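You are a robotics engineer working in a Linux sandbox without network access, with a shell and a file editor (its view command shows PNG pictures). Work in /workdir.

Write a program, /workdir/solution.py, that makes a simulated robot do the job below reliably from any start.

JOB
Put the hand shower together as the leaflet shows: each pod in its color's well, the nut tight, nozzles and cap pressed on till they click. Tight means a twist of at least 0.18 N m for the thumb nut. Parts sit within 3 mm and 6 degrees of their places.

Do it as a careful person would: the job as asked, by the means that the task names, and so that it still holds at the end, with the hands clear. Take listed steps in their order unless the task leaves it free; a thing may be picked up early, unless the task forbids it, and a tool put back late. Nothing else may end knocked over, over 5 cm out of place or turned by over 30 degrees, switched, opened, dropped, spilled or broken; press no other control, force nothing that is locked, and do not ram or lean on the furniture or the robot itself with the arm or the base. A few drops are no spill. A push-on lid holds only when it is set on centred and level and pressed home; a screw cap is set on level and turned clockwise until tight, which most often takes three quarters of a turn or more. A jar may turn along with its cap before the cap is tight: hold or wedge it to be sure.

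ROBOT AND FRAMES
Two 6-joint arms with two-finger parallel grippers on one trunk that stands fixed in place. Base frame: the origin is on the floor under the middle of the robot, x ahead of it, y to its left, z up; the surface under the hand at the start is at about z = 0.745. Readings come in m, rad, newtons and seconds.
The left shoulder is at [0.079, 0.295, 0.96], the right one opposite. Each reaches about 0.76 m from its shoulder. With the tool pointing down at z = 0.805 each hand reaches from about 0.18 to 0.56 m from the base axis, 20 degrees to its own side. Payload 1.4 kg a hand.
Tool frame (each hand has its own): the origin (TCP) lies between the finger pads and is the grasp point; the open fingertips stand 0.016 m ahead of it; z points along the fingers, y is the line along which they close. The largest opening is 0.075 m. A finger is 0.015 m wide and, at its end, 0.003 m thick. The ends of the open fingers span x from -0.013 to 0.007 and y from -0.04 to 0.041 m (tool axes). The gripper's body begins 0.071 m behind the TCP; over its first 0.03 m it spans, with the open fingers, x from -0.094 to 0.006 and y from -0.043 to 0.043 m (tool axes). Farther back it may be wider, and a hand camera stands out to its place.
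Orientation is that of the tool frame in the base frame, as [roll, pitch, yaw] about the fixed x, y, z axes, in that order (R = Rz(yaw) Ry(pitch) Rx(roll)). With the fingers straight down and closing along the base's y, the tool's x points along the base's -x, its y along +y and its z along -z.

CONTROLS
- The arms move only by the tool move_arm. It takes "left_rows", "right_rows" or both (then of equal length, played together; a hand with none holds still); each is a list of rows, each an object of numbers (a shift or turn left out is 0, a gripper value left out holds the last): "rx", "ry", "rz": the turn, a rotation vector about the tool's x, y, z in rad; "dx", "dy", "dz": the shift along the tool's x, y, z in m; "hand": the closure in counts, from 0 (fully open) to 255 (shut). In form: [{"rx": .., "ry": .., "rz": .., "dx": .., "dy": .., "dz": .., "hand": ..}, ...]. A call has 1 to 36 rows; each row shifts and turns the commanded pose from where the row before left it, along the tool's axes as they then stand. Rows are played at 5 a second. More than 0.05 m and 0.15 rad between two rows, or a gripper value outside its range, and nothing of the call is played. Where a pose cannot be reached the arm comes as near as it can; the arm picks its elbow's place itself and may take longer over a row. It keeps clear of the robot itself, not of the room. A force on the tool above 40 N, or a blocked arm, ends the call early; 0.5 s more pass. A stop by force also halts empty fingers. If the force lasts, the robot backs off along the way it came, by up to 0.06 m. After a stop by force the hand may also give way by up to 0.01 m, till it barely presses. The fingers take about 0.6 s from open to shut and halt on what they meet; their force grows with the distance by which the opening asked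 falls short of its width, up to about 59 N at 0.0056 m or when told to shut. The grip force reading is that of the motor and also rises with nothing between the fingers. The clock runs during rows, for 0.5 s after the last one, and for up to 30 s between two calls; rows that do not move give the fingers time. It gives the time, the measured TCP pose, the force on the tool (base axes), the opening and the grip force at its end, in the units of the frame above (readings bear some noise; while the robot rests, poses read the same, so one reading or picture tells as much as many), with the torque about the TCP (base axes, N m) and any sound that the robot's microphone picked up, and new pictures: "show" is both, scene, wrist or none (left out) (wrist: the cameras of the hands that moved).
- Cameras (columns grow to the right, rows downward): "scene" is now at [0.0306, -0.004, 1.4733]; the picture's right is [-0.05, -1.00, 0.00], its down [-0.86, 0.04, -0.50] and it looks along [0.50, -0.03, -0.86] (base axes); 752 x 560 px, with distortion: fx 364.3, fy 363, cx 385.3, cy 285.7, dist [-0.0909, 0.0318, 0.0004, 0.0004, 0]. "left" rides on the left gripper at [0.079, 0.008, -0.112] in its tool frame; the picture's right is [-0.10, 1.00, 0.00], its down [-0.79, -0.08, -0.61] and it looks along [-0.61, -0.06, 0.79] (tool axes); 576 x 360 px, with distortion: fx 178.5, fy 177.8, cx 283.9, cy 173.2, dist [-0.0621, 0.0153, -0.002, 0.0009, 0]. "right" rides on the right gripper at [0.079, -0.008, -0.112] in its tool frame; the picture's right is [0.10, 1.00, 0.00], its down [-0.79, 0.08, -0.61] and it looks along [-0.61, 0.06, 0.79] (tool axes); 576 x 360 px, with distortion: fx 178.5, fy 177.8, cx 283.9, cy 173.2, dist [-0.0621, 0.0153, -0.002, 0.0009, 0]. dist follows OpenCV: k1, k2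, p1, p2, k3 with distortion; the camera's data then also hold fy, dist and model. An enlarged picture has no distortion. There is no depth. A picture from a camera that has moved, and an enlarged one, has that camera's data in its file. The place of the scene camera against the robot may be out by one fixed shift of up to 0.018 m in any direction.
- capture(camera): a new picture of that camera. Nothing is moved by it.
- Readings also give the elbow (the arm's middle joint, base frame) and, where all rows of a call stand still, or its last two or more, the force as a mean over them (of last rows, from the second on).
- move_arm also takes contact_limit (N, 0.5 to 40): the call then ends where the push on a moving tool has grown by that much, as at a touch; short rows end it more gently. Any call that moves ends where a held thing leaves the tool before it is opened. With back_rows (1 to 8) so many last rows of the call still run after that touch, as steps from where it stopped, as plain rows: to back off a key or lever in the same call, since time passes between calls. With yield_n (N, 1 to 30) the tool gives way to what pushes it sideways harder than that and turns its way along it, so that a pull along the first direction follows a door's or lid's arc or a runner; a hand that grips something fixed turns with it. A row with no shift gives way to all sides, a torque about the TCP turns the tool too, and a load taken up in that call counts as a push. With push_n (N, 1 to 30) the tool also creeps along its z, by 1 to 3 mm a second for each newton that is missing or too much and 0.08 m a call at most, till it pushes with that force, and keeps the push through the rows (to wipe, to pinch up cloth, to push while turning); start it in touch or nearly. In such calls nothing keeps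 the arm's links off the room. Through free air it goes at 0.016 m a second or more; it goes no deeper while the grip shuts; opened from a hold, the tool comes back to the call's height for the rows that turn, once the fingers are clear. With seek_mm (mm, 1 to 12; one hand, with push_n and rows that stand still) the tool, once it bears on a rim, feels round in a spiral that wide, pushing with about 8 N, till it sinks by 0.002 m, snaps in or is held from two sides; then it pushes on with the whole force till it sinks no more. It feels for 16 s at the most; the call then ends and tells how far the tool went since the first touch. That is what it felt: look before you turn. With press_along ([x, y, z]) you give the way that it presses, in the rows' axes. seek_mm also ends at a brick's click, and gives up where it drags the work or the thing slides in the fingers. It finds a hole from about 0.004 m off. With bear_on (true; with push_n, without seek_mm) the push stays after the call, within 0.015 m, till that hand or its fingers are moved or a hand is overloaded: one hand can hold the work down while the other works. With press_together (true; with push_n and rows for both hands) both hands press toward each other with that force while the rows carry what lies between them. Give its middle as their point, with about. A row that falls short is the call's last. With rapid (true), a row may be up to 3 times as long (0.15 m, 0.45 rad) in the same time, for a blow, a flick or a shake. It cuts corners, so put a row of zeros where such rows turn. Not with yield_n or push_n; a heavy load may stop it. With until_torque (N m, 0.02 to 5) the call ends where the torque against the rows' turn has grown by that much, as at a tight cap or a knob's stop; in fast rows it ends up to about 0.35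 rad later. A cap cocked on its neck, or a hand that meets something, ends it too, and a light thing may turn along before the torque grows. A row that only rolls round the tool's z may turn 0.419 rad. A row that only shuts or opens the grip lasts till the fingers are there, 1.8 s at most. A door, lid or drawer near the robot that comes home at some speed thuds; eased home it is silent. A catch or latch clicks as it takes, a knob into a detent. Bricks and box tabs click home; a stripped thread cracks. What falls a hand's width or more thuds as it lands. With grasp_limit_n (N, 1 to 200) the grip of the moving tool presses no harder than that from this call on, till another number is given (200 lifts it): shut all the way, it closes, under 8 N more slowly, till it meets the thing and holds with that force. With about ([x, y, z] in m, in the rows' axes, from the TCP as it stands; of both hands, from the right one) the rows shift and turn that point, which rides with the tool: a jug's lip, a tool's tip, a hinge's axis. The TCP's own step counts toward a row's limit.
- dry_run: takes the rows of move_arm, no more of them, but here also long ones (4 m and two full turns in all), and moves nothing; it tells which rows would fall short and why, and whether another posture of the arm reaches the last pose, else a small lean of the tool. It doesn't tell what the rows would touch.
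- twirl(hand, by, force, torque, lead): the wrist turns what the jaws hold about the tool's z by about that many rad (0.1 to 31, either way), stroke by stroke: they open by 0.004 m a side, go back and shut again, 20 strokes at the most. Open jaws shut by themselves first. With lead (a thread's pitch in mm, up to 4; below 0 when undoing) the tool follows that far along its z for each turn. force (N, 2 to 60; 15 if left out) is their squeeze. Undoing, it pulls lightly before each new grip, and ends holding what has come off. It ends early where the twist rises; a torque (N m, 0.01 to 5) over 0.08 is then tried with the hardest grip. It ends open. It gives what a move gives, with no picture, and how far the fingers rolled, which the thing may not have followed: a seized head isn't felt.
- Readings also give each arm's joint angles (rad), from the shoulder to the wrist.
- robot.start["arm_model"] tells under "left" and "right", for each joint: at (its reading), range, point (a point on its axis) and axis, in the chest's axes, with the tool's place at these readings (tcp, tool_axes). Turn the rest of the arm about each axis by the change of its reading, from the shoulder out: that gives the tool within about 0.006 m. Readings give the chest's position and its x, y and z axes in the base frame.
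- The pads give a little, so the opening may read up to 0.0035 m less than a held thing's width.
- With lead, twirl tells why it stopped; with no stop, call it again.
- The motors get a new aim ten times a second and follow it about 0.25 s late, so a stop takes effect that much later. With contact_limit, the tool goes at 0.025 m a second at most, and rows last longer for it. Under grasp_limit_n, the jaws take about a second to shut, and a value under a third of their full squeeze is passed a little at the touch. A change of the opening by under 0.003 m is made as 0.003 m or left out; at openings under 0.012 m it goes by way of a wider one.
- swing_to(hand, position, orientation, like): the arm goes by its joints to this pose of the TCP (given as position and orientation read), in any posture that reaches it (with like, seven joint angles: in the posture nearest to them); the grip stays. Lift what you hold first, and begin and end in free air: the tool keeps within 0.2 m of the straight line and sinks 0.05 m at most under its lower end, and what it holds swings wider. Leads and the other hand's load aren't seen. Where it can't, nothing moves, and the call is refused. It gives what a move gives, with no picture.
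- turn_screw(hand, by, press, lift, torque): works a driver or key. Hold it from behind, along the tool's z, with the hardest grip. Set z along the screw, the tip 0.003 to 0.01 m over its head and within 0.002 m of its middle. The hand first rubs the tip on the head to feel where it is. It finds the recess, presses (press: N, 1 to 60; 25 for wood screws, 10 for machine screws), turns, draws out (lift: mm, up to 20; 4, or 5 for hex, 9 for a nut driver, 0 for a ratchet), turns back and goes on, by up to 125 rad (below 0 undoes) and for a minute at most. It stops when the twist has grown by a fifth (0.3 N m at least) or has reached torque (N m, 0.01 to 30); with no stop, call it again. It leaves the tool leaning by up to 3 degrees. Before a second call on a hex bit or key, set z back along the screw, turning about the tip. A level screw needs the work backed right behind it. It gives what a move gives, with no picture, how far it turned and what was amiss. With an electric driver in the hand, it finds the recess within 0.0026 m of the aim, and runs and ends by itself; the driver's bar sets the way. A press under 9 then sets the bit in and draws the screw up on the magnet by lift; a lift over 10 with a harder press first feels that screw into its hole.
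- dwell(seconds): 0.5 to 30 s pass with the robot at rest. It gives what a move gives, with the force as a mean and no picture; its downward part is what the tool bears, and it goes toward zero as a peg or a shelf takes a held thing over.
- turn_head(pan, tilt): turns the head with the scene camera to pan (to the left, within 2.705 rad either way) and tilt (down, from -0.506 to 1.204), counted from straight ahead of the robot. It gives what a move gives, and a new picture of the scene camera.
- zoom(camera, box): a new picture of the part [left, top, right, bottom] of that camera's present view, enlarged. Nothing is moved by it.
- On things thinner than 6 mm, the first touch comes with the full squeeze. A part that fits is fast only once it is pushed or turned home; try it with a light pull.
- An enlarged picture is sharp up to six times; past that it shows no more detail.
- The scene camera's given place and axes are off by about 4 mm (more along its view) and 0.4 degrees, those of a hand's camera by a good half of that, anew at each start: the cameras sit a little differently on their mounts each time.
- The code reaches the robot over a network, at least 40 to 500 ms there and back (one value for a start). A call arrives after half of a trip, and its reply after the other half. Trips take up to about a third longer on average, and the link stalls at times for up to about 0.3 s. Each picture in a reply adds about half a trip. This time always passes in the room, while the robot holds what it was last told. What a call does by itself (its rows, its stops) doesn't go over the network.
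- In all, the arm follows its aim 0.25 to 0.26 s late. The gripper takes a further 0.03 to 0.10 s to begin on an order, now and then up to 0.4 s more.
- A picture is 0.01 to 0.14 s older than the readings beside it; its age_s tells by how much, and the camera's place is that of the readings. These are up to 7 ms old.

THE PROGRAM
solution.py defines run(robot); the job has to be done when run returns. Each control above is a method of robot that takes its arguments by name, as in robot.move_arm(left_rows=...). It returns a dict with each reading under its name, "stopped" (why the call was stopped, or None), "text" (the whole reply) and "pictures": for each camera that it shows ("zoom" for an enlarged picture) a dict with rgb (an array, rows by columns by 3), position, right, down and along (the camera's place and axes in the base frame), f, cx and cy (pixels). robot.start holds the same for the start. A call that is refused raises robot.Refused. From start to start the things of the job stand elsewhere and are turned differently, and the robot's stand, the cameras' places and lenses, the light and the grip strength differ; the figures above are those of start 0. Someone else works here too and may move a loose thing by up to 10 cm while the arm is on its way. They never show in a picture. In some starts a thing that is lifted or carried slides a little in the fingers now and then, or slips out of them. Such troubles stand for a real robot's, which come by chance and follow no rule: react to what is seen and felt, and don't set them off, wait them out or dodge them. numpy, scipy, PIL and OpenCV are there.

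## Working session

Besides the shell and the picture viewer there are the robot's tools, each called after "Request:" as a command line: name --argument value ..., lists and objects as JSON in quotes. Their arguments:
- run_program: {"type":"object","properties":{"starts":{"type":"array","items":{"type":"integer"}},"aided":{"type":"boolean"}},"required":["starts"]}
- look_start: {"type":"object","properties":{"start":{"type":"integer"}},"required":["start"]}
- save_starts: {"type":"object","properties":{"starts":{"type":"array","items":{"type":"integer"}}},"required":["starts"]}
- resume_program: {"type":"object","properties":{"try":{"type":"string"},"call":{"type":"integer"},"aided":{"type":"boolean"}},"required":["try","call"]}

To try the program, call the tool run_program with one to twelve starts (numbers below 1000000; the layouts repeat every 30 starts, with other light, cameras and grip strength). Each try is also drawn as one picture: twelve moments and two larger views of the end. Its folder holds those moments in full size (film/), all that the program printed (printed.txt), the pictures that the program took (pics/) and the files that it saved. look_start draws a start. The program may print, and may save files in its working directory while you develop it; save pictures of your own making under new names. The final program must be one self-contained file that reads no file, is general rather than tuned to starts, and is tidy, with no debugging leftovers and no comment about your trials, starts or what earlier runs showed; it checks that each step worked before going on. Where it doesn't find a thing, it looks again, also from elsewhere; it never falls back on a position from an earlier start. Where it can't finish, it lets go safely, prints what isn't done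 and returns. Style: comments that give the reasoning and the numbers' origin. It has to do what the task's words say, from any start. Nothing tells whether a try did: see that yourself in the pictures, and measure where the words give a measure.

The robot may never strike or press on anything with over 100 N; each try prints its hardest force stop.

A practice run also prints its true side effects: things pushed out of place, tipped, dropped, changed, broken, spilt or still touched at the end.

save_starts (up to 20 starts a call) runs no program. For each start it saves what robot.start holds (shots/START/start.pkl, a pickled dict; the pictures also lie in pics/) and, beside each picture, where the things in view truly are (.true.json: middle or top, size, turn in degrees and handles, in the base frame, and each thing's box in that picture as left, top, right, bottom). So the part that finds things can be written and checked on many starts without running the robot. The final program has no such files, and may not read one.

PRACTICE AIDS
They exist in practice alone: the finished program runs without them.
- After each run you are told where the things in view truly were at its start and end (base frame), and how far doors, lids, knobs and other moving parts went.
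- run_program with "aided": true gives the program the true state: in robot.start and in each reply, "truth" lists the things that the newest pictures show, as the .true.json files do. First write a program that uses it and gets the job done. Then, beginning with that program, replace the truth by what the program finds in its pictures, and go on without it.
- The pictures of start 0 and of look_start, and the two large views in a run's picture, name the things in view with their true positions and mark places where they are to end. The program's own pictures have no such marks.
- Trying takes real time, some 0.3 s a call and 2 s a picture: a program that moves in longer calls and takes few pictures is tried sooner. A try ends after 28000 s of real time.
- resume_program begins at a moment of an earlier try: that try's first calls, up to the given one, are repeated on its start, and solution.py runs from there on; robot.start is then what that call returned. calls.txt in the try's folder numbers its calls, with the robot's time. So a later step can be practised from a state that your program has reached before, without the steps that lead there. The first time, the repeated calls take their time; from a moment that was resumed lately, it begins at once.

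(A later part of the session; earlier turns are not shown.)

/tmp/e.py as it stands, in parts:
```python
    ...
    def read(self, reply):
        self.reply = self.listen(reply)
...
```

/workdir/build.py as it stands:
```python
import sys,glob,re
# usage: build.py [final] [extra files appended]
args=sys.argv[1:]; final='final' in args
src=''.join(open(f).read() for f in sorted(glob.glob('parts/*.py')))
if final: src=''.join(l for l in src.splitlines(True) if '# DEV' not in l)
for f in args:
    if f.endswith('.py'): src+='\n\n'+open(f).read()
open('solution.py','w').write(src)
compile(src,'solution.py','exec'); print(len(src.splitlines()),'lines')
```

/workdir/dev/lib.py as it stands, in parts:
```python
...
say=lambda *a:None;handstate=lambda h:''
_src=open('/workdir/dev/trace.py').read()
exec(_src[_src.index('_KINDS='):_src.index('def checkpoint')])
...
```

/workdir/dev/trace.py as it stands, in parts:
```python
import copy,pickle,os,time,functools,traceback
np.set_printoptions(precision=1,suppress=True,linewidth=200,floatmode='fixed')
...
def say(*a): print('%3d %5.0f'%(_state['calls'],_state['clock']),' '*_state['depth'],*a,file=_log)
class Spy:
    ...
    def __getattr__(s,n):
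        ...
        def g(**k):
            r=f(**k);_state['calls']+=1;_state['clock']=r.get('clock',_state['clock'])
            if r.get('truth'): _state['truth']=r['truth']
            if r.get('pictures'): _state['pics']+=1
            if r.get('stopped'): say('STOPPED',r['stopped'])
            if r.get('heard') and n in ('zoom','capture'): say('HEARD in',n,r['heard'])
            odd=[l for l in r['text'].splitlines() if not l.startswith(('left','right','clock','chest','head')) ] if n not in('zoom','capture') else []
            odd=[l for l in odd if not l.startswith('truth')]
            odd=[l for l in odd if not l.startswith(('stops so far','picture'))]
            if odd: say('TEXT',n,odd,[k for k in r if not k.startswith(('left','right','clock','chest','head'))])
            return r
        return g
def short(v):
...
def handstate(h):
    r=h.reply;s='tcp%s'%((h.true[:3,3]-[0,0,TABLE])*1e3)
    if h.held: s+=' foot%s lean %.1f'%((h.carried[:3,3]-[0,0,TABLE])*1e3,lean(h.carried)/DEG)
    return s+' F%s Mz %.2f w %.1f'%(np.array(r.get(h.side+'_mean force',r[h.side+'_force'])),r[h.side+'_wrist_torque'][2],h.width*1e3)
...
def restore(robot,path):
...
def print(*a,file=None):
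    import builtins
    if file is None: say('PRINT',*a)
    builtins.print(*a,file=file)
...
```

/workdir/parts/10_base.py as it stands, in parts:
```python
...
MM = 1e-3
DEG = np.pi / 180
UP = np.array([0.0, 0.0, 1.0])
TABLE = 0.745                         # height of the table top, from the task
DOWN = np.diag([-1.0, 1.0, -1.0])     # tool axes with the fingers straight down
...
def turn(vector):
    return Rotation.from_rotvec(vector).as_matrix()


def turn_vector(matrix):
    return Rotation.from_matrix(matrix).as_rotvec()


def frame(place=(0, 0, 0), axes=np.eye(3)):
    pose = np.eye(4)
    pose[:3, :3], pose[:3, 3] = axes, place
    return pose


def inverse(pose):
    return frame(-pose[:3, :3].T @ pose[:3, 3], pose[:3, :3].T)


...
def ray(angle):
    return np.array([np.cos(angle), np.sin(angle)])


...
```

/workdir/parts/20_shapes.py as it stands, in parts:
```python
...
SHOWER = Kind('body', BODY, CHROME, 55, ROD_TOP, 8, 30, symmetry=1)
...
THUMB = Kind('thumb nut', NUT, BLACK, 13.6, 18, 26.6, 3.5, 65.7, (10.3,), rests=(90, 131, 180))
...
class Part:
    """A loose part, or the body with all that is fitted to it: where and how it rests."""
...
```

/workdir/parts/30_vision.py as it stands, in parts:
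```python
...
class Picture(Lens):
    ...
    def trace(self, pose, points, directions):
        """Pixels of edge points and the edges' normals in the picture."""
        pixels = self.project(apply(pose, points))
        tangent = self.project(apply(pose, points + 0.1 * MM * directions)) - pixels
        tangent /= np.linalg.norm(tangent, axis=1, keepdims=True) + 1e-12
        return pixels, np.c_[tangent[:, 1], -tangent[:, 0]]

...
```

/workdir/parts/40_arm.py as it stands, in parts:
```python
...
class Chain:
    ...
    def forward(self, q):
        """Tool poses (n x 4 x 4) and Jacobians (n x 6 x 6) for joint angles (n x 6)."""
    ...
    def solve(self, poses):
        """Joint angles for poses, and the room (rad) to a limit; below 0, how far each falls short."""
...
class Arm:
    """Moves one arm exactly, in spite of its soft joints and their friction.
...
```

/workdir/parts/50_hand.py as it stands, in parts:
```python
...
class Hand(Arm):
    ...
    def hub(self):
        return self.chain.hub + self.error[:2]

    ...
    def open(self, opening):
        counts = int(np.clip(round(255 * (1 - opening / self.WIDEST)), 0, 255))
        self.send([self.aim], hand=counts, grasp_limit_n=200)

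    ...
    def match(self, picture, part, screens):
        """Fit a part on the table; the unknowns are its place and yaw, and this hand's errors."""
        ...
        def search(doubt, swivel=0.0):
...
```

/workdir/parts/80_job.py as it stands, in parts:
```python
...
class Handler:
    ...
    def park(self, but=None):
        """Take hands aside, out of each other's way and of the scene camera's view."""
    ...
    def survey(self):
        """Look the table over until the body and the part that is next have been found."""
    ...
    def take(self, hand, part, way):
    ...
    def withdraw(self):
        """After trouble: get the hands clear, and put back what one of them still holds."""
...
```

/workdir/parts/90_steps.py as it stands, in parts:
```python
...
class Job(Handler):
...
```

Request:
resume_program --try "027_start147" --call 341

```text
start 147: the program ran to its end; ended at 696 s after 5 calls; force stops 0; side effects: none; picture: runs/028_start147/film.png
truly, at the start (base frame, m): hand shower body middle [0.518, -0.031, 0.783], turned -85.0 degrees; white filter pod middle [0.385, 0.0, 0.758], turned -119.0 degrees; black filter pod middle [0.581, 0.357, 0.758], turned -166.0 degrees; orange filter pod middle [0.458, 0.359, 0.758], turned 55.0 degrees; spacer ring middle [0.549, 0.212, 0.754], turned -139.0 degrees; spreader plate middle [0.322, 0.142, 0.754], turned -91.0 degrees; rotor middle [0.356, 0.268, 0.752], turned 21.0 degrees; face plate middle [0.695, -0.31, 0.76], turned 20.0 degrees; spray nozzle middle [0.413, -0.124, 0.754], turned -18.0 degrees; spray nozzle middle [0.518, -0.232, 0.754], turned 99.0 degrees; spray nozzle middle [0.465, -0.207, 0.754], turned 151.0 degrees; spray nozzle middle [0.575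, -0.203, 0.754], turned 78.0 degrees; thumb nut middle [0.318, -0.15, 0.754], turned 111.0 degrees; center cap middle [0.426, -0.27, 0.752], turned -18.0 degrees; glass shade middle [0.37, -0.645, 0.775], turned -73.0 degrees; glass shade middle [0.545, -0.585, 0.775], turned -90.0 degrees
truly, at the end (base frame, m): hand shower body middle [0.349, -0.068, 0.783], turned -86.0 degrees; white filter pod middle [0.371, 0.009, 0.764], turned -89.0 degrees; orange filter pod middle [0.331, -0.018, 0.764], turned -51.0 degrees; spacer ring middle [0.344, 0.007, 0.771], turned 147.0 degrees; spreader plate middle [0.344, 0.007, 0.786], turned -107.0 degrees; rotor middle [0.343, 0.007, 0.787], turned -23.0 degrees; face plate middle [0.344, 0.007, 0.796], turned 95.0 degrees; spray nozzle middle [0.413, -0.124, 0.754], turned -18.0 degrees; spray nozzle middle [0.518, -0.232, 0.754], turned 99.0 degrees; spray nozzle middle [0.465, -0.207, 0.754], turned 151.0 degrees; spray nozzle middle [0.575, -0.203, 0.754], turned 78.0 degrees; thumb nut middle [0.29, -0.036, 0.754], turned 120.0 degrees; center cap middle [0.426, -0.27, 0.752], turned -18.0 degrees; glass shade middle [0.37, -0.645, 0.775], turned -73.0 degrees
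_width: 0.0099
left_grip_force: 0.1
left_joint angles: [1.136, 0.737, 0.0, 1.119, 1.513, 2.178, -1.182]
left_elbow: [0.1431, 0.1211, 1.1559]
right_position: [0.1296, -0.501, 0.9888]
right_orientation: [-3.135, 0.037, 2.272]
right_force: [-0.3, 0.6, 0.1]
right_mean force: [-0.1, 0.67, 0.09]
right_wrist_torque: [-0.04, 0.02, 0.01]
right_width: 0.0099
right_grip_force: 0.1
right_joint angles: [-1.18, -0.101, 0.0, 1.881, 1.325, 1.566, -0.311]
right_elbow: [0.058, -0.294, 1.2231]
chest position: [-0.0001, 0.0001, 0.96]
chest axes: [[1.0, 0.0, 0.0], [0.0, 1.0, 0.0], [0.0, 0.0, 1.0]]
head pan, tilt: [0.002, 0.951]
q [1.14, 0.74, 1.12, 1.51, 2.18, -1.18] limits [[-2.58, 3.02], [-1.54, 2.06], [0.45, 3.05], [-1.54, 1.54], [0.03, 3.11], [-2.06, 2.06]]
DRY every row is in reach
36 rows -> clock: 694.2
left_position: [0.1268, 0.4995, 0.9836]
left_orientation: [-3.115, 0.009, -2.278]
left_force: [1.7, 1.4, 0.8]
left_wrist_torque: [-0.02, 0.03, -0.04]
left_width: 0.0099
left_grip_force: 0.1
left_joint angles: [-1.201, -0.077, 0.0, 1.885, 1.335, 1.543, -0.337]
left_elbow: [0.0602, 0.2999, 1.223]
right_position: [0.1296, -0.501, 0.9887]
right_orientation: [-3.136, 0.036, 2.272]
right_force: [-1.6, 0.7, 0.1]
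right_wrist_torque: [-0.03, 0.07, 0.02]
right_width: 0.0099
right_grip_force: 0.1
right_joint angles: [-1.18, -0.101, 0.0, 1.881, 1.325, 1.566, -0.309]
right_elbow: [0.058, -0.294, 1.2231]
left joints allow a turn about the tool's z of: [1.745, -2.618]
chest position: [-0.0001, 0.0001, 0.96]
chest axes: [[1.0, 0.0, 0.0], [0.0, 1.0, 0.0], [0.0, 0.0, 1.0]]
head pan, tilt: [0.002, 0.951]
DRY every row is in reach
2 rows -> clock: 695.8
left_position: [0.1266, 0.4993, 0.9835]
left_orientation: [-3.115, 0.005, -2.28]
left_force: [-0.5, -0.2, 0.2]
left_wrist_torque: [0.0, 0.01, -0.01]
left_width: 0.0099
left_grip_force: 0.2
left_joint angles: [-1.201, -0.075, 0.0, 1.885, 1.337, 1.545, -0.339]
left_elbow: [0.0602, 0.2999, 1.223]
right_position: [0.1296, -0.501, 0.9887]
right_orientation: [-3.137, 0.035, 2.272]
right_force: [-0.5, 0.5, -0.4]
right_wrist_torque: [-0.01, 0.01, 0.03]
right_width: 0.0099
right_grip_force: 0.0
right_joint angles: [-1.18, -0.099, 0.0, 1.881, 1.325, 1.566, -0.309]
right_elbow: [0.058, -0.294, 1.2231]
left joints allow a turn about the tool's z of: [1.745, -2.618]
chest position: [-0.0001, 0.0001, 0.96]
chest axes: [[1.0, 0.0, 0.0], [0.0, 1.0, 0.0], [0.0, 0.0, 1.0]]
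head pan, tilt: [0.002, 0.951]
tcp[135.6 503.5 233.9] F[-0.5 -0.2  0.2] Mz -0.01 w 9.9
```

```bash
cd /workdir && python3 - <<'E'
s=open('/workdir/dev/trace.py').read()
a=s.index("            odd=[l for l in r['text']");b=s.index("            return r\n        return g")
s=s[:a]+"""            odd=[l for l in r['text'].splitlines() if not re.match(r'(left|right)(_(position|orientation|force|mean force|wrist_torque|width|grip_force|joint angles|elbow):| joints allow)|clock|chest|head |truth|stops so far|picture',l)] if n not in('zoom','capture') else []
            if odd: say('TEXT',n,odd,[k for k in r if not k.startswith(('left','right','clock','chest','head ','stopped','text','pictures','heard'))])
"""+s[b:]
s=s.replace("import copy,","import re,copy,")
open('/workdir/dev/trace.py','w').write(s)
E
cat > dev/e30.py <<'E'
def run(robot):
    job=restore(robot,'/workdir/runs/027_start147/ck_275.pkl')
    for h in job.hands: h.aim=h.q.copy()
    job.out=[];job.survey();nut=[p for p in job.table.loose if p.kind is THUMB][0]
    hand=job.hands[0];hand.error=np.array([9,4,-4.5,0,0,0])*MM
    _send=Arm.send
    def send(s,aims,*a,**k):
        _send(s,aims,*a,**k);say('aim',np.round(s.aim*100),'q',np.round(s.q*100),'max',np.round(np.max(aims,0)*100),'min',np.round(np.min(aims,0)*100))
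    Arm.send=send
    try: job.take(hand,nut,(-2.55,-0.6458,1))
    except Exception as e: print(repr(e))
    job.withdraw();job.park();print(handstate(hand))
E
python3 build.py dev/trace.py dev/e30.py
```

```text
2171 lines
```

Request:
resume_program --try "027_start147" --call 320

```text
start 147: the program ran to its end; ended at 694 s after 31 calls; force stops 0; side effects: none; picture: runs/029_start147/film.png
truly, at the start (base frame, m): hand shower body middle [0.518, -0.031, 0.783], turned -85.0 degrees; white filter pod middle [0.385, 0.0, 0.758], turned -119.0 degrees; black filter pod middle [0.581, 0.357, 0.758], turned -166.0 degrees; orange filter pod middle [0.458, 0.359, 0.758], turned 55.0 degrees; spacer ring middle [0.549, 0.212, 0.754], turned -139.0 degrees; spreader plate middle [0.322, 0.142, 0.754], turned -91.0 degrees; rotor middle [0.356, 0.268, 0.752], turned 21.0 degrees; face plate middle [0.695, -0.31, 0.76], turned 20.0 degrees; spray nozzle middle [0.413, -0.124, 0.754], turned -18.0 degrees; spray nozzle middle [0.518, -0.232, 0.754], turned 99.0 degrees; spray nozzle middle [0.465, -0.207, 0.754], turned 151.0 degrees; spray nozzle middle [0.575, -0.203, 0.754], turned 78.0 degrees; thumb nut middle [0.318, -0.15, 0.754], turned 111.0 degrees; center cap middle [0.426, -0.27, 0.752], turned -18.0 degrees; glass shade middle [0.37, -0.645, 0.775], turned -73.0 degrees; glass shade middle [0.545, -0.585, 0.775], turned -90.0 degrees
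truly, at the end (base frame, m): hand shower body middle [0.349, -0.068, 0.783], turned -86.0 degrees; white filter pod middle [0.371, 0.009, 0.764], turned -89.0 degrees; orange filter pod middle [0.331, -0.018, 0.764], turned -51.0 degrees; spacer ring middle [0.344, 0.007, 0.771], turned 147.0 degrees; spreader plate middle [0.344, 0.007, 0.786], turned -107.0 degrees; rotor middle [0.343, 0.007, 0.787], turned -23.0 degrees; face plate middle [0.344, 0.007, 0.796], turned 95.0 degrees; spray nozzle middle [0.413, -0.124, 0.754], turned -18.0 degrees; spray nozzle middle [0.518, -0.232, 0.754], turned 99.0 degrees; spray nozzle middle [0.465, -0.207, 0.754], turned 151.0 degrees; spray nozzle middle [0.575, -0.203, 0.754], turned 78.0 degrees; thumb nut middle [0.29, -0.036, 0.754], turned 120.0 degrees; center cap middle [0.426, -0.27, 0.752], turned -18.0 degrees; glass shade middle [0.37, -0.645, 0.775], turned -73.0 degrees
Trouble('the thumb nut is not in the fingers')
tcp[349.1   3.9 198.9] F[-0.3 -0.6 -1.8] Mz 0.03 w 9.9
```

```bash
cd /workdir && cut -c1-330 runs/029_start147/log.txt | grep -v measure | head -50
```

```text
  1   632  survey
  8   633   find  7 body@[351.6   7.3] cap@[ 435.9 -273.3] nozzle@[ 475.3 -208.7] nozzle@[ 529.3 -234.9] nozzle@[ 587.5 -205.2] nozzle@[ 423.0 -125.3] thumb nut@[296.7 -35.4]/180
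  8   633  take left thumb nut@[296.7 -35.4]/180 (-2.55,-0.6458,1)
  8   633   approach left thumb nut@[296.7 -35.4]/180 [291.0 -39.2  17.4]
 11   654     TEXT move_arm ["left hand out of reach, approached as far as the arm can: row 3 (row 3: the arm would meet the robot's body; short by 0.008 m and 0.017 rad)"] []
 11   654     aim [ 138.0  100.0  130.0  112.0  216.0 -109.0] q [ 131.0   88.0  128.0  125.0  214.0 -107.0] max [138.0 102.0 186.0 134.0 217.0 -34.0] min [-117.0   -5.0  125.0  111.0  158.0 -110.0]
 11   654    travel left to [266.9 -55.3  55.9] tcp[287.1 -40.1 110.3] F[-0.4  3.1  0.7] Mz 0.05 w 33.8
 12   655    aim [ 138.0  100.0  130.0  112.0  216.0 -109.0] q [ 131.0   88.0  128.0  125.0  214.0 -107.0] max [ 138.0  100.0  130.0  112.0  216.0 -109.0] min [ 138.0  100.0  130.0  112.0  216.0 -109.0]
 13   655    recognise False 180 -0
 14   664    aim [ 132.0  101.0  141.0   97.0  219.0 -115.0] q [ 125.0   90.0  140.0  109.0  218.0 -115.0] max [ 137.0  103.0  142.0  121.0  220.0 -109.0] min [ 131.0   92.0  130.0   96.0  216.0 -116.0]
 14   664   move to [291.5 -38.0  17.4] tcp[311.3 -22.6  66.1] F[-0.6  2.0 -0.9] Mz 0.00 w 40.7
 16   668    aim [ 132.0  103.0  139.0   98.0  219.0 -115.0] q [ 126.0   91.0  139.0  109.0  218.0 -114.0] max [ 134.0  105.0  140.0  106.0  220.0 -113.0] min [ 127.0   94.0  137.0   97.0  219.0 -116.0]
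 16   668   move to [288.4 -41.7  13.4] tcp[309.6 -25.7  63.5] F[0.1 0.3 0.0] Mz 0.02 w 40.7
 18   672    aim [ 133.0  103.0  138.0   99.0  219.0 -114.0] q [ 126.0   92.0  138.0  109.0  218.0 -114.0] max [ 134.0  106.0  139.0  107.0  220.0 -112.0] min [ 127.0   95.0  136.0   97.0  219.0 -115.0]
 18   672   move to [287.6 -42.4  13.4] tcp[308.8 -26.7  63.1] F[-0.6  1.9 -0.7] Mz 0.05 w 40.7
 20   676    aim [ 132.0  103.0  138.0   98.0  219.0 -114.0] q [ 126.0   92.0  139.0  109.0  218.0 -114.0] max [ 134.0  106.0  139.0  107.0  220.0 -112.0] min [ 127.0   95.0  137.0   97.0  219.0 -116.0]
 20   676   move to [288.1 -42.0  13.4] tcp[308.5 -26.8  62.5] F[ 0.4  1.2 -0.5] Mz 0.00 w 40.7
 22   680    aim [ 132.0  103.0  138.0   98.0  219.0 -115.0] q [ 126.0   92.0  138.0  109.0  218.0 -114.0] max [ 134.0  106.0  139.0  107.0  220.0 -112.0] min [ 127.0   95.0  136.0   97.0  219.0 -116.0]
 22   680   move to [288.2 -42.2  13.4] tcp[308.7 -26.3  61.6] F[0.3 2.5 0.3] Mz 0.02 w 40.7
 24   684    aim [ 133.0  103.0  138.0   99.0  219.0 -114.0] q [ 126.0   91.0  138.0  109.0  218.0 -114.0] max [ 134.0  106.0  139.0  107.0  220.0 -112.0] min [ 127.0   95.0  136.0   97.0  219.0 -115.0]
 24   684   move to [287.6 -42.5  13.4] tcp[308.6 -27.5  63.8] F[0.0 2.5 0.8] Mz -0.02 w 40.7
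 26   687    aim [ 133.0  103.0  138.0   99.0  219.0 -114.0] q [ 126.0   92.0  138.0  109.0  218.0 -114.0] max [ 133.0  103.0  138.0   99.0  219.0 -114.0] min [ 133.0  103.0  138.0   99.0  219.0 -114.0]
 26   687   shut tcp[309.4 -27.7  64.3] F[-0.4  1.6 -0.0] Mz 0.00 w 0.0
 27   689    aim [ 126.0   83.0  133.0  122.0  218.0 -114.0] q [ 120.0   78.0  122.0  137.0  218.0 -114.0] max [ 126.0   86.0  135.0  123.0  219.0 -114.0] min [ 126.0   81.0  131.0  115.0  218.0 -114.0]
 27   689   move to [309.4 -27.7 109.3] tcp[330.3 -13.9 158.5] foot[320.8 -23.4 112.2] lean 179.8 F[ 0.2 -2.6 -0.1] Mz -0.01 w 0.0
 27   689  !! take Trouble('the thumb nut is not in the fingers')
 27   689  PRINT Trouble('the thumb nut is not in the fingers')
 27   689  withdraw
 28   690   aim [ 120.0   78.0  122.0  138.0  218.0 -114.0] q [ 114.0   76.0  111.0  150.0  218.0 -114.0] max [ 120.0   78.0  122.0  138.0  218.0 -114.0] min [ 120.0   78.0  122.0  138.0  218.0 -114.0]
 29   692   aim [ 120.0   78.0  122.0  138.0  218.0 -114.0] q [ 114.0   76.0  111.0  151.0  218.0 -114.0] max [ 120.0   78.0  122.0  138.0  218.0 -114.0] min [ 120.0   78.0  122.0  138.0  218.0 -114.0]
 30   693  TEXT move_arm ['left hand out of reach, approached as far as the arm can: row 1 (row 1: joint 4 at its end (1 is at the shoulder); short by 0.025 m and 0.052 rad)'] []
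 31   694  aim [-116.0   -7.0  183.0  138.0  159.0  -29.0] q [ 114.0   76.0  111.0  152.0  219.0 -114.0] max [113.0  73.0 184.0 150.0 217.0 -28.0] min [-116.0  -10.0  112.0  137.0  158.0 -113.0]
 31   694  PRINT tcp[349.1   3.9 198.9] F[-0.3 -0.6 -1.8] Mz 0.03 w 9.9
```

```bash
cd /workdir && cat > dev/e31.py <<'E'
def run(robot):
    job=Job(Spy(robot));job.table.body=Part(SHOWER,(0.6,0));job.park();robot.turn_head(pan=0.0,tilt=0.95)
    def rows(hand,qs):
        P=hand.chain.forward(np.vstack([hand.aim,qs]))[0];out=[]
        for a,b in zip(P,P[1:]):
            s=inverse(a)@b;out.append(dict(zip(('dx','dy','dz','rx','ry','rz'),map(float,(*s[:3,3],*turn_vector(s[:3,:3]))))))
        return out
    for hand in job.hands:
      sg=np.sign(hand.hub[1])
      for tilt in (-40,0,40):
        for z in (0.015,0.12):
          res=[]
          for r in (0.18,0.22,0.26,0.3,0.36,0.42,0.48,0.56):
            a=np.arange(-0.6,2.01,0.1)*-sg
            poses=[frame((*hand.hub+r*ray(t),TABLE+z),turn(UP*t)@turn((0,-tilt*DEG,0))@DOWN) for t in a]
            q,room=hand.chain.solve(poses)
            if room[0]<0.02: res.append('r%.2f -'%r);continue
            d=robot.dry_run(**{hand.side+'_rows':rows(hand,np.vstack([np.linspace(hand.aim,q[0],7)[1:-1],q]))})['text']
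            m=re.search(r'row (\d+)',d)
            res.append('r%.2f %s'%(r,'ok' if not m else 'q0 %.1f q1 %.2f %s'%(q[int(m.group(1))-6][0],q[0][1],'' if 'body' in d else d[:80])))
          print(hand.side,tilt,z,' | '.join(res))
    print(d)
E
python3 build.py dev/trace.py dev/e31.py
```

```text
2181 lines
```

Request:
resume_program --try "027_start147" --call 1

```text
start 147: the program crashed; ended at 4 s after 0 calls; force stops 0; side effects: none; picture: runs/030_start147/film.png
truly, at the start (base frame, m): hand shower body middle [0.518, -0.031, 0.783], turned -85.0 degrees; white filter pod middle [0.385, 0.0, 0.758], turned -119.0 degrees; black filter pod middle [0.581, 0.357, 0.758], turned -166.0 degrees; orange filter pod middle [0.458, 0.359, 0.758], turned 55.0 degrees; spacer ring middle [0.549, 0.212, 0.754], turned -139.0 degrees; spreader plate middle [0.322, 0.142, 0.754], turned -91.0 degrees; rotor middle [0.356, 0.268, 0.752], turned 21.0 degrees; face plate middle [0.695, -0.31, 0.76], turned 20.0 degrees; spray nozzle middle [0.413, -0.124, 0.754], turned -18.0 degrees; spray nozzle middle [0.518, -0.232, 0.754], turned 99.0 degrees; spray nozzle middle [0.465, -0.207, 0.754], turned 151.0 degrees; spray nozzle middle [0.575, -0.203, 0.754], turned 78.0 degrees; thumb nut middle [0.318, -0.15, 0.754], turned 111.0 degrees; center cap middle [0.426, -0.27, 0.752], turned -18.0 degrees; glass shade middle [0.37, -0.645, 0.775], turned -73.0 degrees; glass shade middle [0.545, -0.585, 0.775], turned -90.0 degrees
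truly, at the end (base frame, m): hand shower body middle [0.518, -0.031, 0.783], turned -85.0 degrees; white filter pod middle [0.385, 0.0, 0.758], turned -119.0 degrees; black filter pod middle [0.581, 0.357, 0.758], turned -166.0 degrees; orange filter pod middle [0.458, 0.359, 0.758], turned 55.0 degrees; spacer ring middle [0.549, 0.212, 0.754], turned -139.0 degrees; spreader plate middle [0.322, 0.142, 0.754], turned -91.0 degrees; rotor middle [0.356, 0.268, 0.752], turned 21.0 degrees; face plate middle [0.695, -0.31, 0.76], turned 20.0 degrees; spray nozzle middle [0.413, -0.124, 0.754], turned -18.0 degrees; spray nozzle middle [0.518, -0.232, 0.754], turned 99.0 degrees; spray nozzle middle [0.465, -0.207, 0.754], turned 151.0 degrees; spray nozzle middle [0.575, -0.203, 0.754], turned 78.0 degrees; thumb nut middle [0.318, -0.15, 0.754], turned 111.0 degrees; center cap middle [0.426, -0.27, 0.752], turned -18.0 degrees; glass shade middle [0.37, -0.645, 0.775], turned -73.0 degrees; glass shade middle [0.545, -0.585, 0.775], turned -90.0 degrees
Traceback (most recent call last):
  File "solution.py", line 2161, in run
    job=Job(Spy(robot));job.table.body=Part(SHOWER,(0.6,0));job.park();robot.turn_head(pan=0.0,tilt=0.95)
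  File "solution.py", line 1663, in __init__
    super().__init__(robot)
    ~~~~~~~~~~~~~~~~^^^^^^^
  File "solution.py", line 1415, in __init__
    self.hands = [Hand(robot, side) for side in ('left', 'right')]
                  ~~~~^^^^^^^^^^^^^
  File "solution.py", line 943, in __init__
    self.lens = Lens(robot.start['pictures'][side])
                     ~~~~~~~~~~~~~~~~~~~~~~~^^^^^^
KeyError: 'left'
```

```bash
cd /workdir && sed -i "s|job=Job(Spy(robot));job.table.body=Part(SHOWER,(0.6,0));job.park();robot.turn_head(pan=0.0,tilt=0.95)|job=restore(robot,'/workdir/runs/027_start147/ck_9.pkl')|" dev/e31.py && python3 build.py dev/trace.py dev/e31.py
```

```text
2181 lines
```

Request:
resume_program --try "027_start147" --call 9

```text
start 147: the program ran to its end; ended at 34 s after 67 calls; force stops 0; side effects: none; picture: runs/031_start147/film.png
truly, at the start (base frame, m): hand shower body middle [0.518, -0.031, 0.783], turned -85.0 degrees; white filter pod middle [0.385, 0.0, 0.758], turned -119.0 degrees; black filter pod middle [0.581, 0.357, 0.758], turned -166.0 degrees; orange filter pod middle [0.458, 0.359, 0.758], turned 55.0 degrees; spacer ring middle [0.549, 0.212, 0.754], turned -139.0 degrees; spreader plate middle [0.322, 0.142, 0.754], turned -91.0 degrees; rotor middle [0.356, 0.268, 0.752], turned 21.0 degrees; face plate middle [0.695, -0.31, 0.76], turned 20.0 degrees; spray nozzle middle [0.413, -0.124, 0.754], turned -18.0 degrees; spray nozzle middle [0.518, -0.232, 0.754], turned 99.0 degrees; spray nozzle middle [0.465, -0.207, 0.754], turned 151.0 degrees; spray nozzle middle [0.575, -0.203, 0.754], turned 78.0 degrees; thumb nut middle [0.318, -0.15, 0.754], turned 111.0 degrees; center cap middle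 [0.426, -0.27, 0.752], turned -18.0 degrees; glass shade middle [0.37, -0.645, 0.775], turned -73.0 degrees; glass shade middle [0.545, -0.585, 0.775], turned -90.0 degrees
truly, at the end (base frame, m): hand shower body middle [0.518, -0.031, 0.783], turned -85.0 degrees; white filter pod middle [0.385, 0.0, 0.758], turned -119.0 degrees; black filter pod middle [0.581, 0.357, 0.758], turned -166.0 degrees; orange filter pod middle [0.458, 0.359, 0.758], turned 55.0 degrees; spacer ring middle [0.549, 0.212, 0.754], turned -139.0 degrees; spreader plate middle [0.322, 0.142, 0.754], turned -91.0 degrees; rotor middle [0.356, 0.268, 0.752], turned 21.0 degrees; face plate middle [0.695, -0.31, 0.76], turned 20.0 degrees; spray nozzle middle [0.413, -0.124, 0.754], turned -18.0 degrees; spray nozzle middle [0.518, -0.232, 0.754], turned 99.0 degrees; spray nozzle middle [0.465, -0.207, 0.754], turned 151.0 degrees; spray nozzle middle [0.575, -0.203, 0.754], turned 78.0 degrees; thumb nut middle [0.318, -0.15, 0.754], turned 111.0 degrees; center cap middle [0.426, -0.27, 0.752], turned -18.0 degrees; glass shade middle [0.37, -0.645, 0.775], turned -73.0 degrees
left -40 0.015 r0.18 q0 0.8 q1 0.90  | r0.22 q0 1.0 q1 0.99  | r0.26 q0 1.1 q1 1.10  | r0.30 q0 1.1 q1 1.25  | r0.36 - | r0.42 - | r0.48 - | r0.56 -
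left -40 0.12 r0.18 q0 0.7 q1 0.61  | r0.22 q0 0.9 q1 0.73  | r0.26 - | r0.30 - | r0.36 - | r0.42 - | r0.48 - | r0.56 -
left 0 0.015 r0.18 q0 0.7 q1 0.27  | r0.22 q0 0.9 q1 0.38  | r0.26 q0 1.0 q1 0.48  | r0.30 q0 1.1 q1 0.59  | r0.36 q0 1.2 q1 0.76  | r0.42 q0 1.2 q1 0.97  | r0.48 q0 1.3 q1 1.29  | r0.56 -
left 0 0.12 r0.18 q0 0.8 q1 -0.07  | r0.22 q0 0.9 q1 0.08  | r0.26 q0 1.0 q1 0.22  | r0.30 q0 1.1 q1 0.36  | r0.36 q0 1.2 q1 0.58  | r0.42 q0 1.3 q1 0.83  | r0.48 - | r0.56 -
left 40 0.015 r0.18 - | r0.22 - | r0.26 q0 1.9 q1 0.23  | r0.30 q0 2.0 q1 0.31  | r0.36 q0 1.1 q1 0.43  | r0.42 q0 1.2 q1 0.56  | r0.48 q0 1.2 q1 0.71  | r0.56 q0 1.3 q1 0.94 
left 40 0.12 r0.18 q0 1.9 q1 -0.91  | r0.22 q0 1.0 q1 -0.62  | r0.26 q0 1.1 q1 -0.38  | r0.30 q0 1.1 q1 -0.19  | r0.36 q0 1.2 q1 0.05  | r0.42 q0 1.3 q1 0.26  | r0.48 q0 1.3 q1 0.46  | r0.56 q0 1.4 q1 0.75 
right -40 0.015 r0.18 q0 0.8 q1 0.90  | r0.22 q0 1.0 q1 0.99  | r0.26 q0 1.1 q1 1.10  | r0.30 q0 1.1 q1 1.25  | r0.36 - | r0.42 - | r0.48 - | r0.56 -
right -40 0.12 r0.18 q0 0.7 q1 0.61  | r0.22 q0 0.9 q1 0.73  | r0.26 - | r0.30 - | r0.36 - | r0.42 - | r0.48 - | r0.56 -
right 0 0.015 r0.18 q0 0.7 q1 0.27  | r0.22 q0 0.9 q1 0.38  | r0.26 q0 1.0 q1 0.48  | r0.30 q0 1.1 q1 0.59  | r0.36 q0 1.2 q1 0.76  | r0.42 q0 1.2 q1 0.97  | r0.48 q0 1.3 q1 1.29  | r0.56 -
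right 0 0.12 r0.18 q0 0.8 q1 -0.07  | r0.22 q0 0.9 q1 0.08  | r0.26 q0 1.0 q1 0.22  | r0.30 q0 1.1 q1 0.36  | r0.36 q0 1.2 q1 0.57  | r0.42 q0 1.3 q1 0.83  | r0.48 - | r0.56 -
right 40 0.015 r0.18 - | r0.22 - | r0.26 q0 1.9 q1 0.23  | r0.30 q0 2.0 q1 0.31  | r0.36 q0 1.1 q1 0.43  | r0.42 q0 1.2 q1 0.56  | r0.48 q0 1.2 q1 0.71  | r0.56 q0 1.3 q1 0.94 
right 40 0.12 r0.18 q0 1.9 q1 -0.92  | r0.22 q0 1.0 q1 -0.62  | r0.26 q0 1.1 q1 -0.38  | r0.30 q0 1.1 q1 -0.19  | r0.36 q0 1.2 q1 0.05  | r0.42 q0 1.3 q1 0.26  | r0.48 q0 1.3 q1 0.46  | r0.56 q0 1.4 q1 0.74 
right hand would fall short: row 26, 27, 28, 29, 30, 31, 32 (row 26: the arm would meet the robot's body; short by 0.05 m and 0.087 rad; no clear posture reaches the last pose from here)
```

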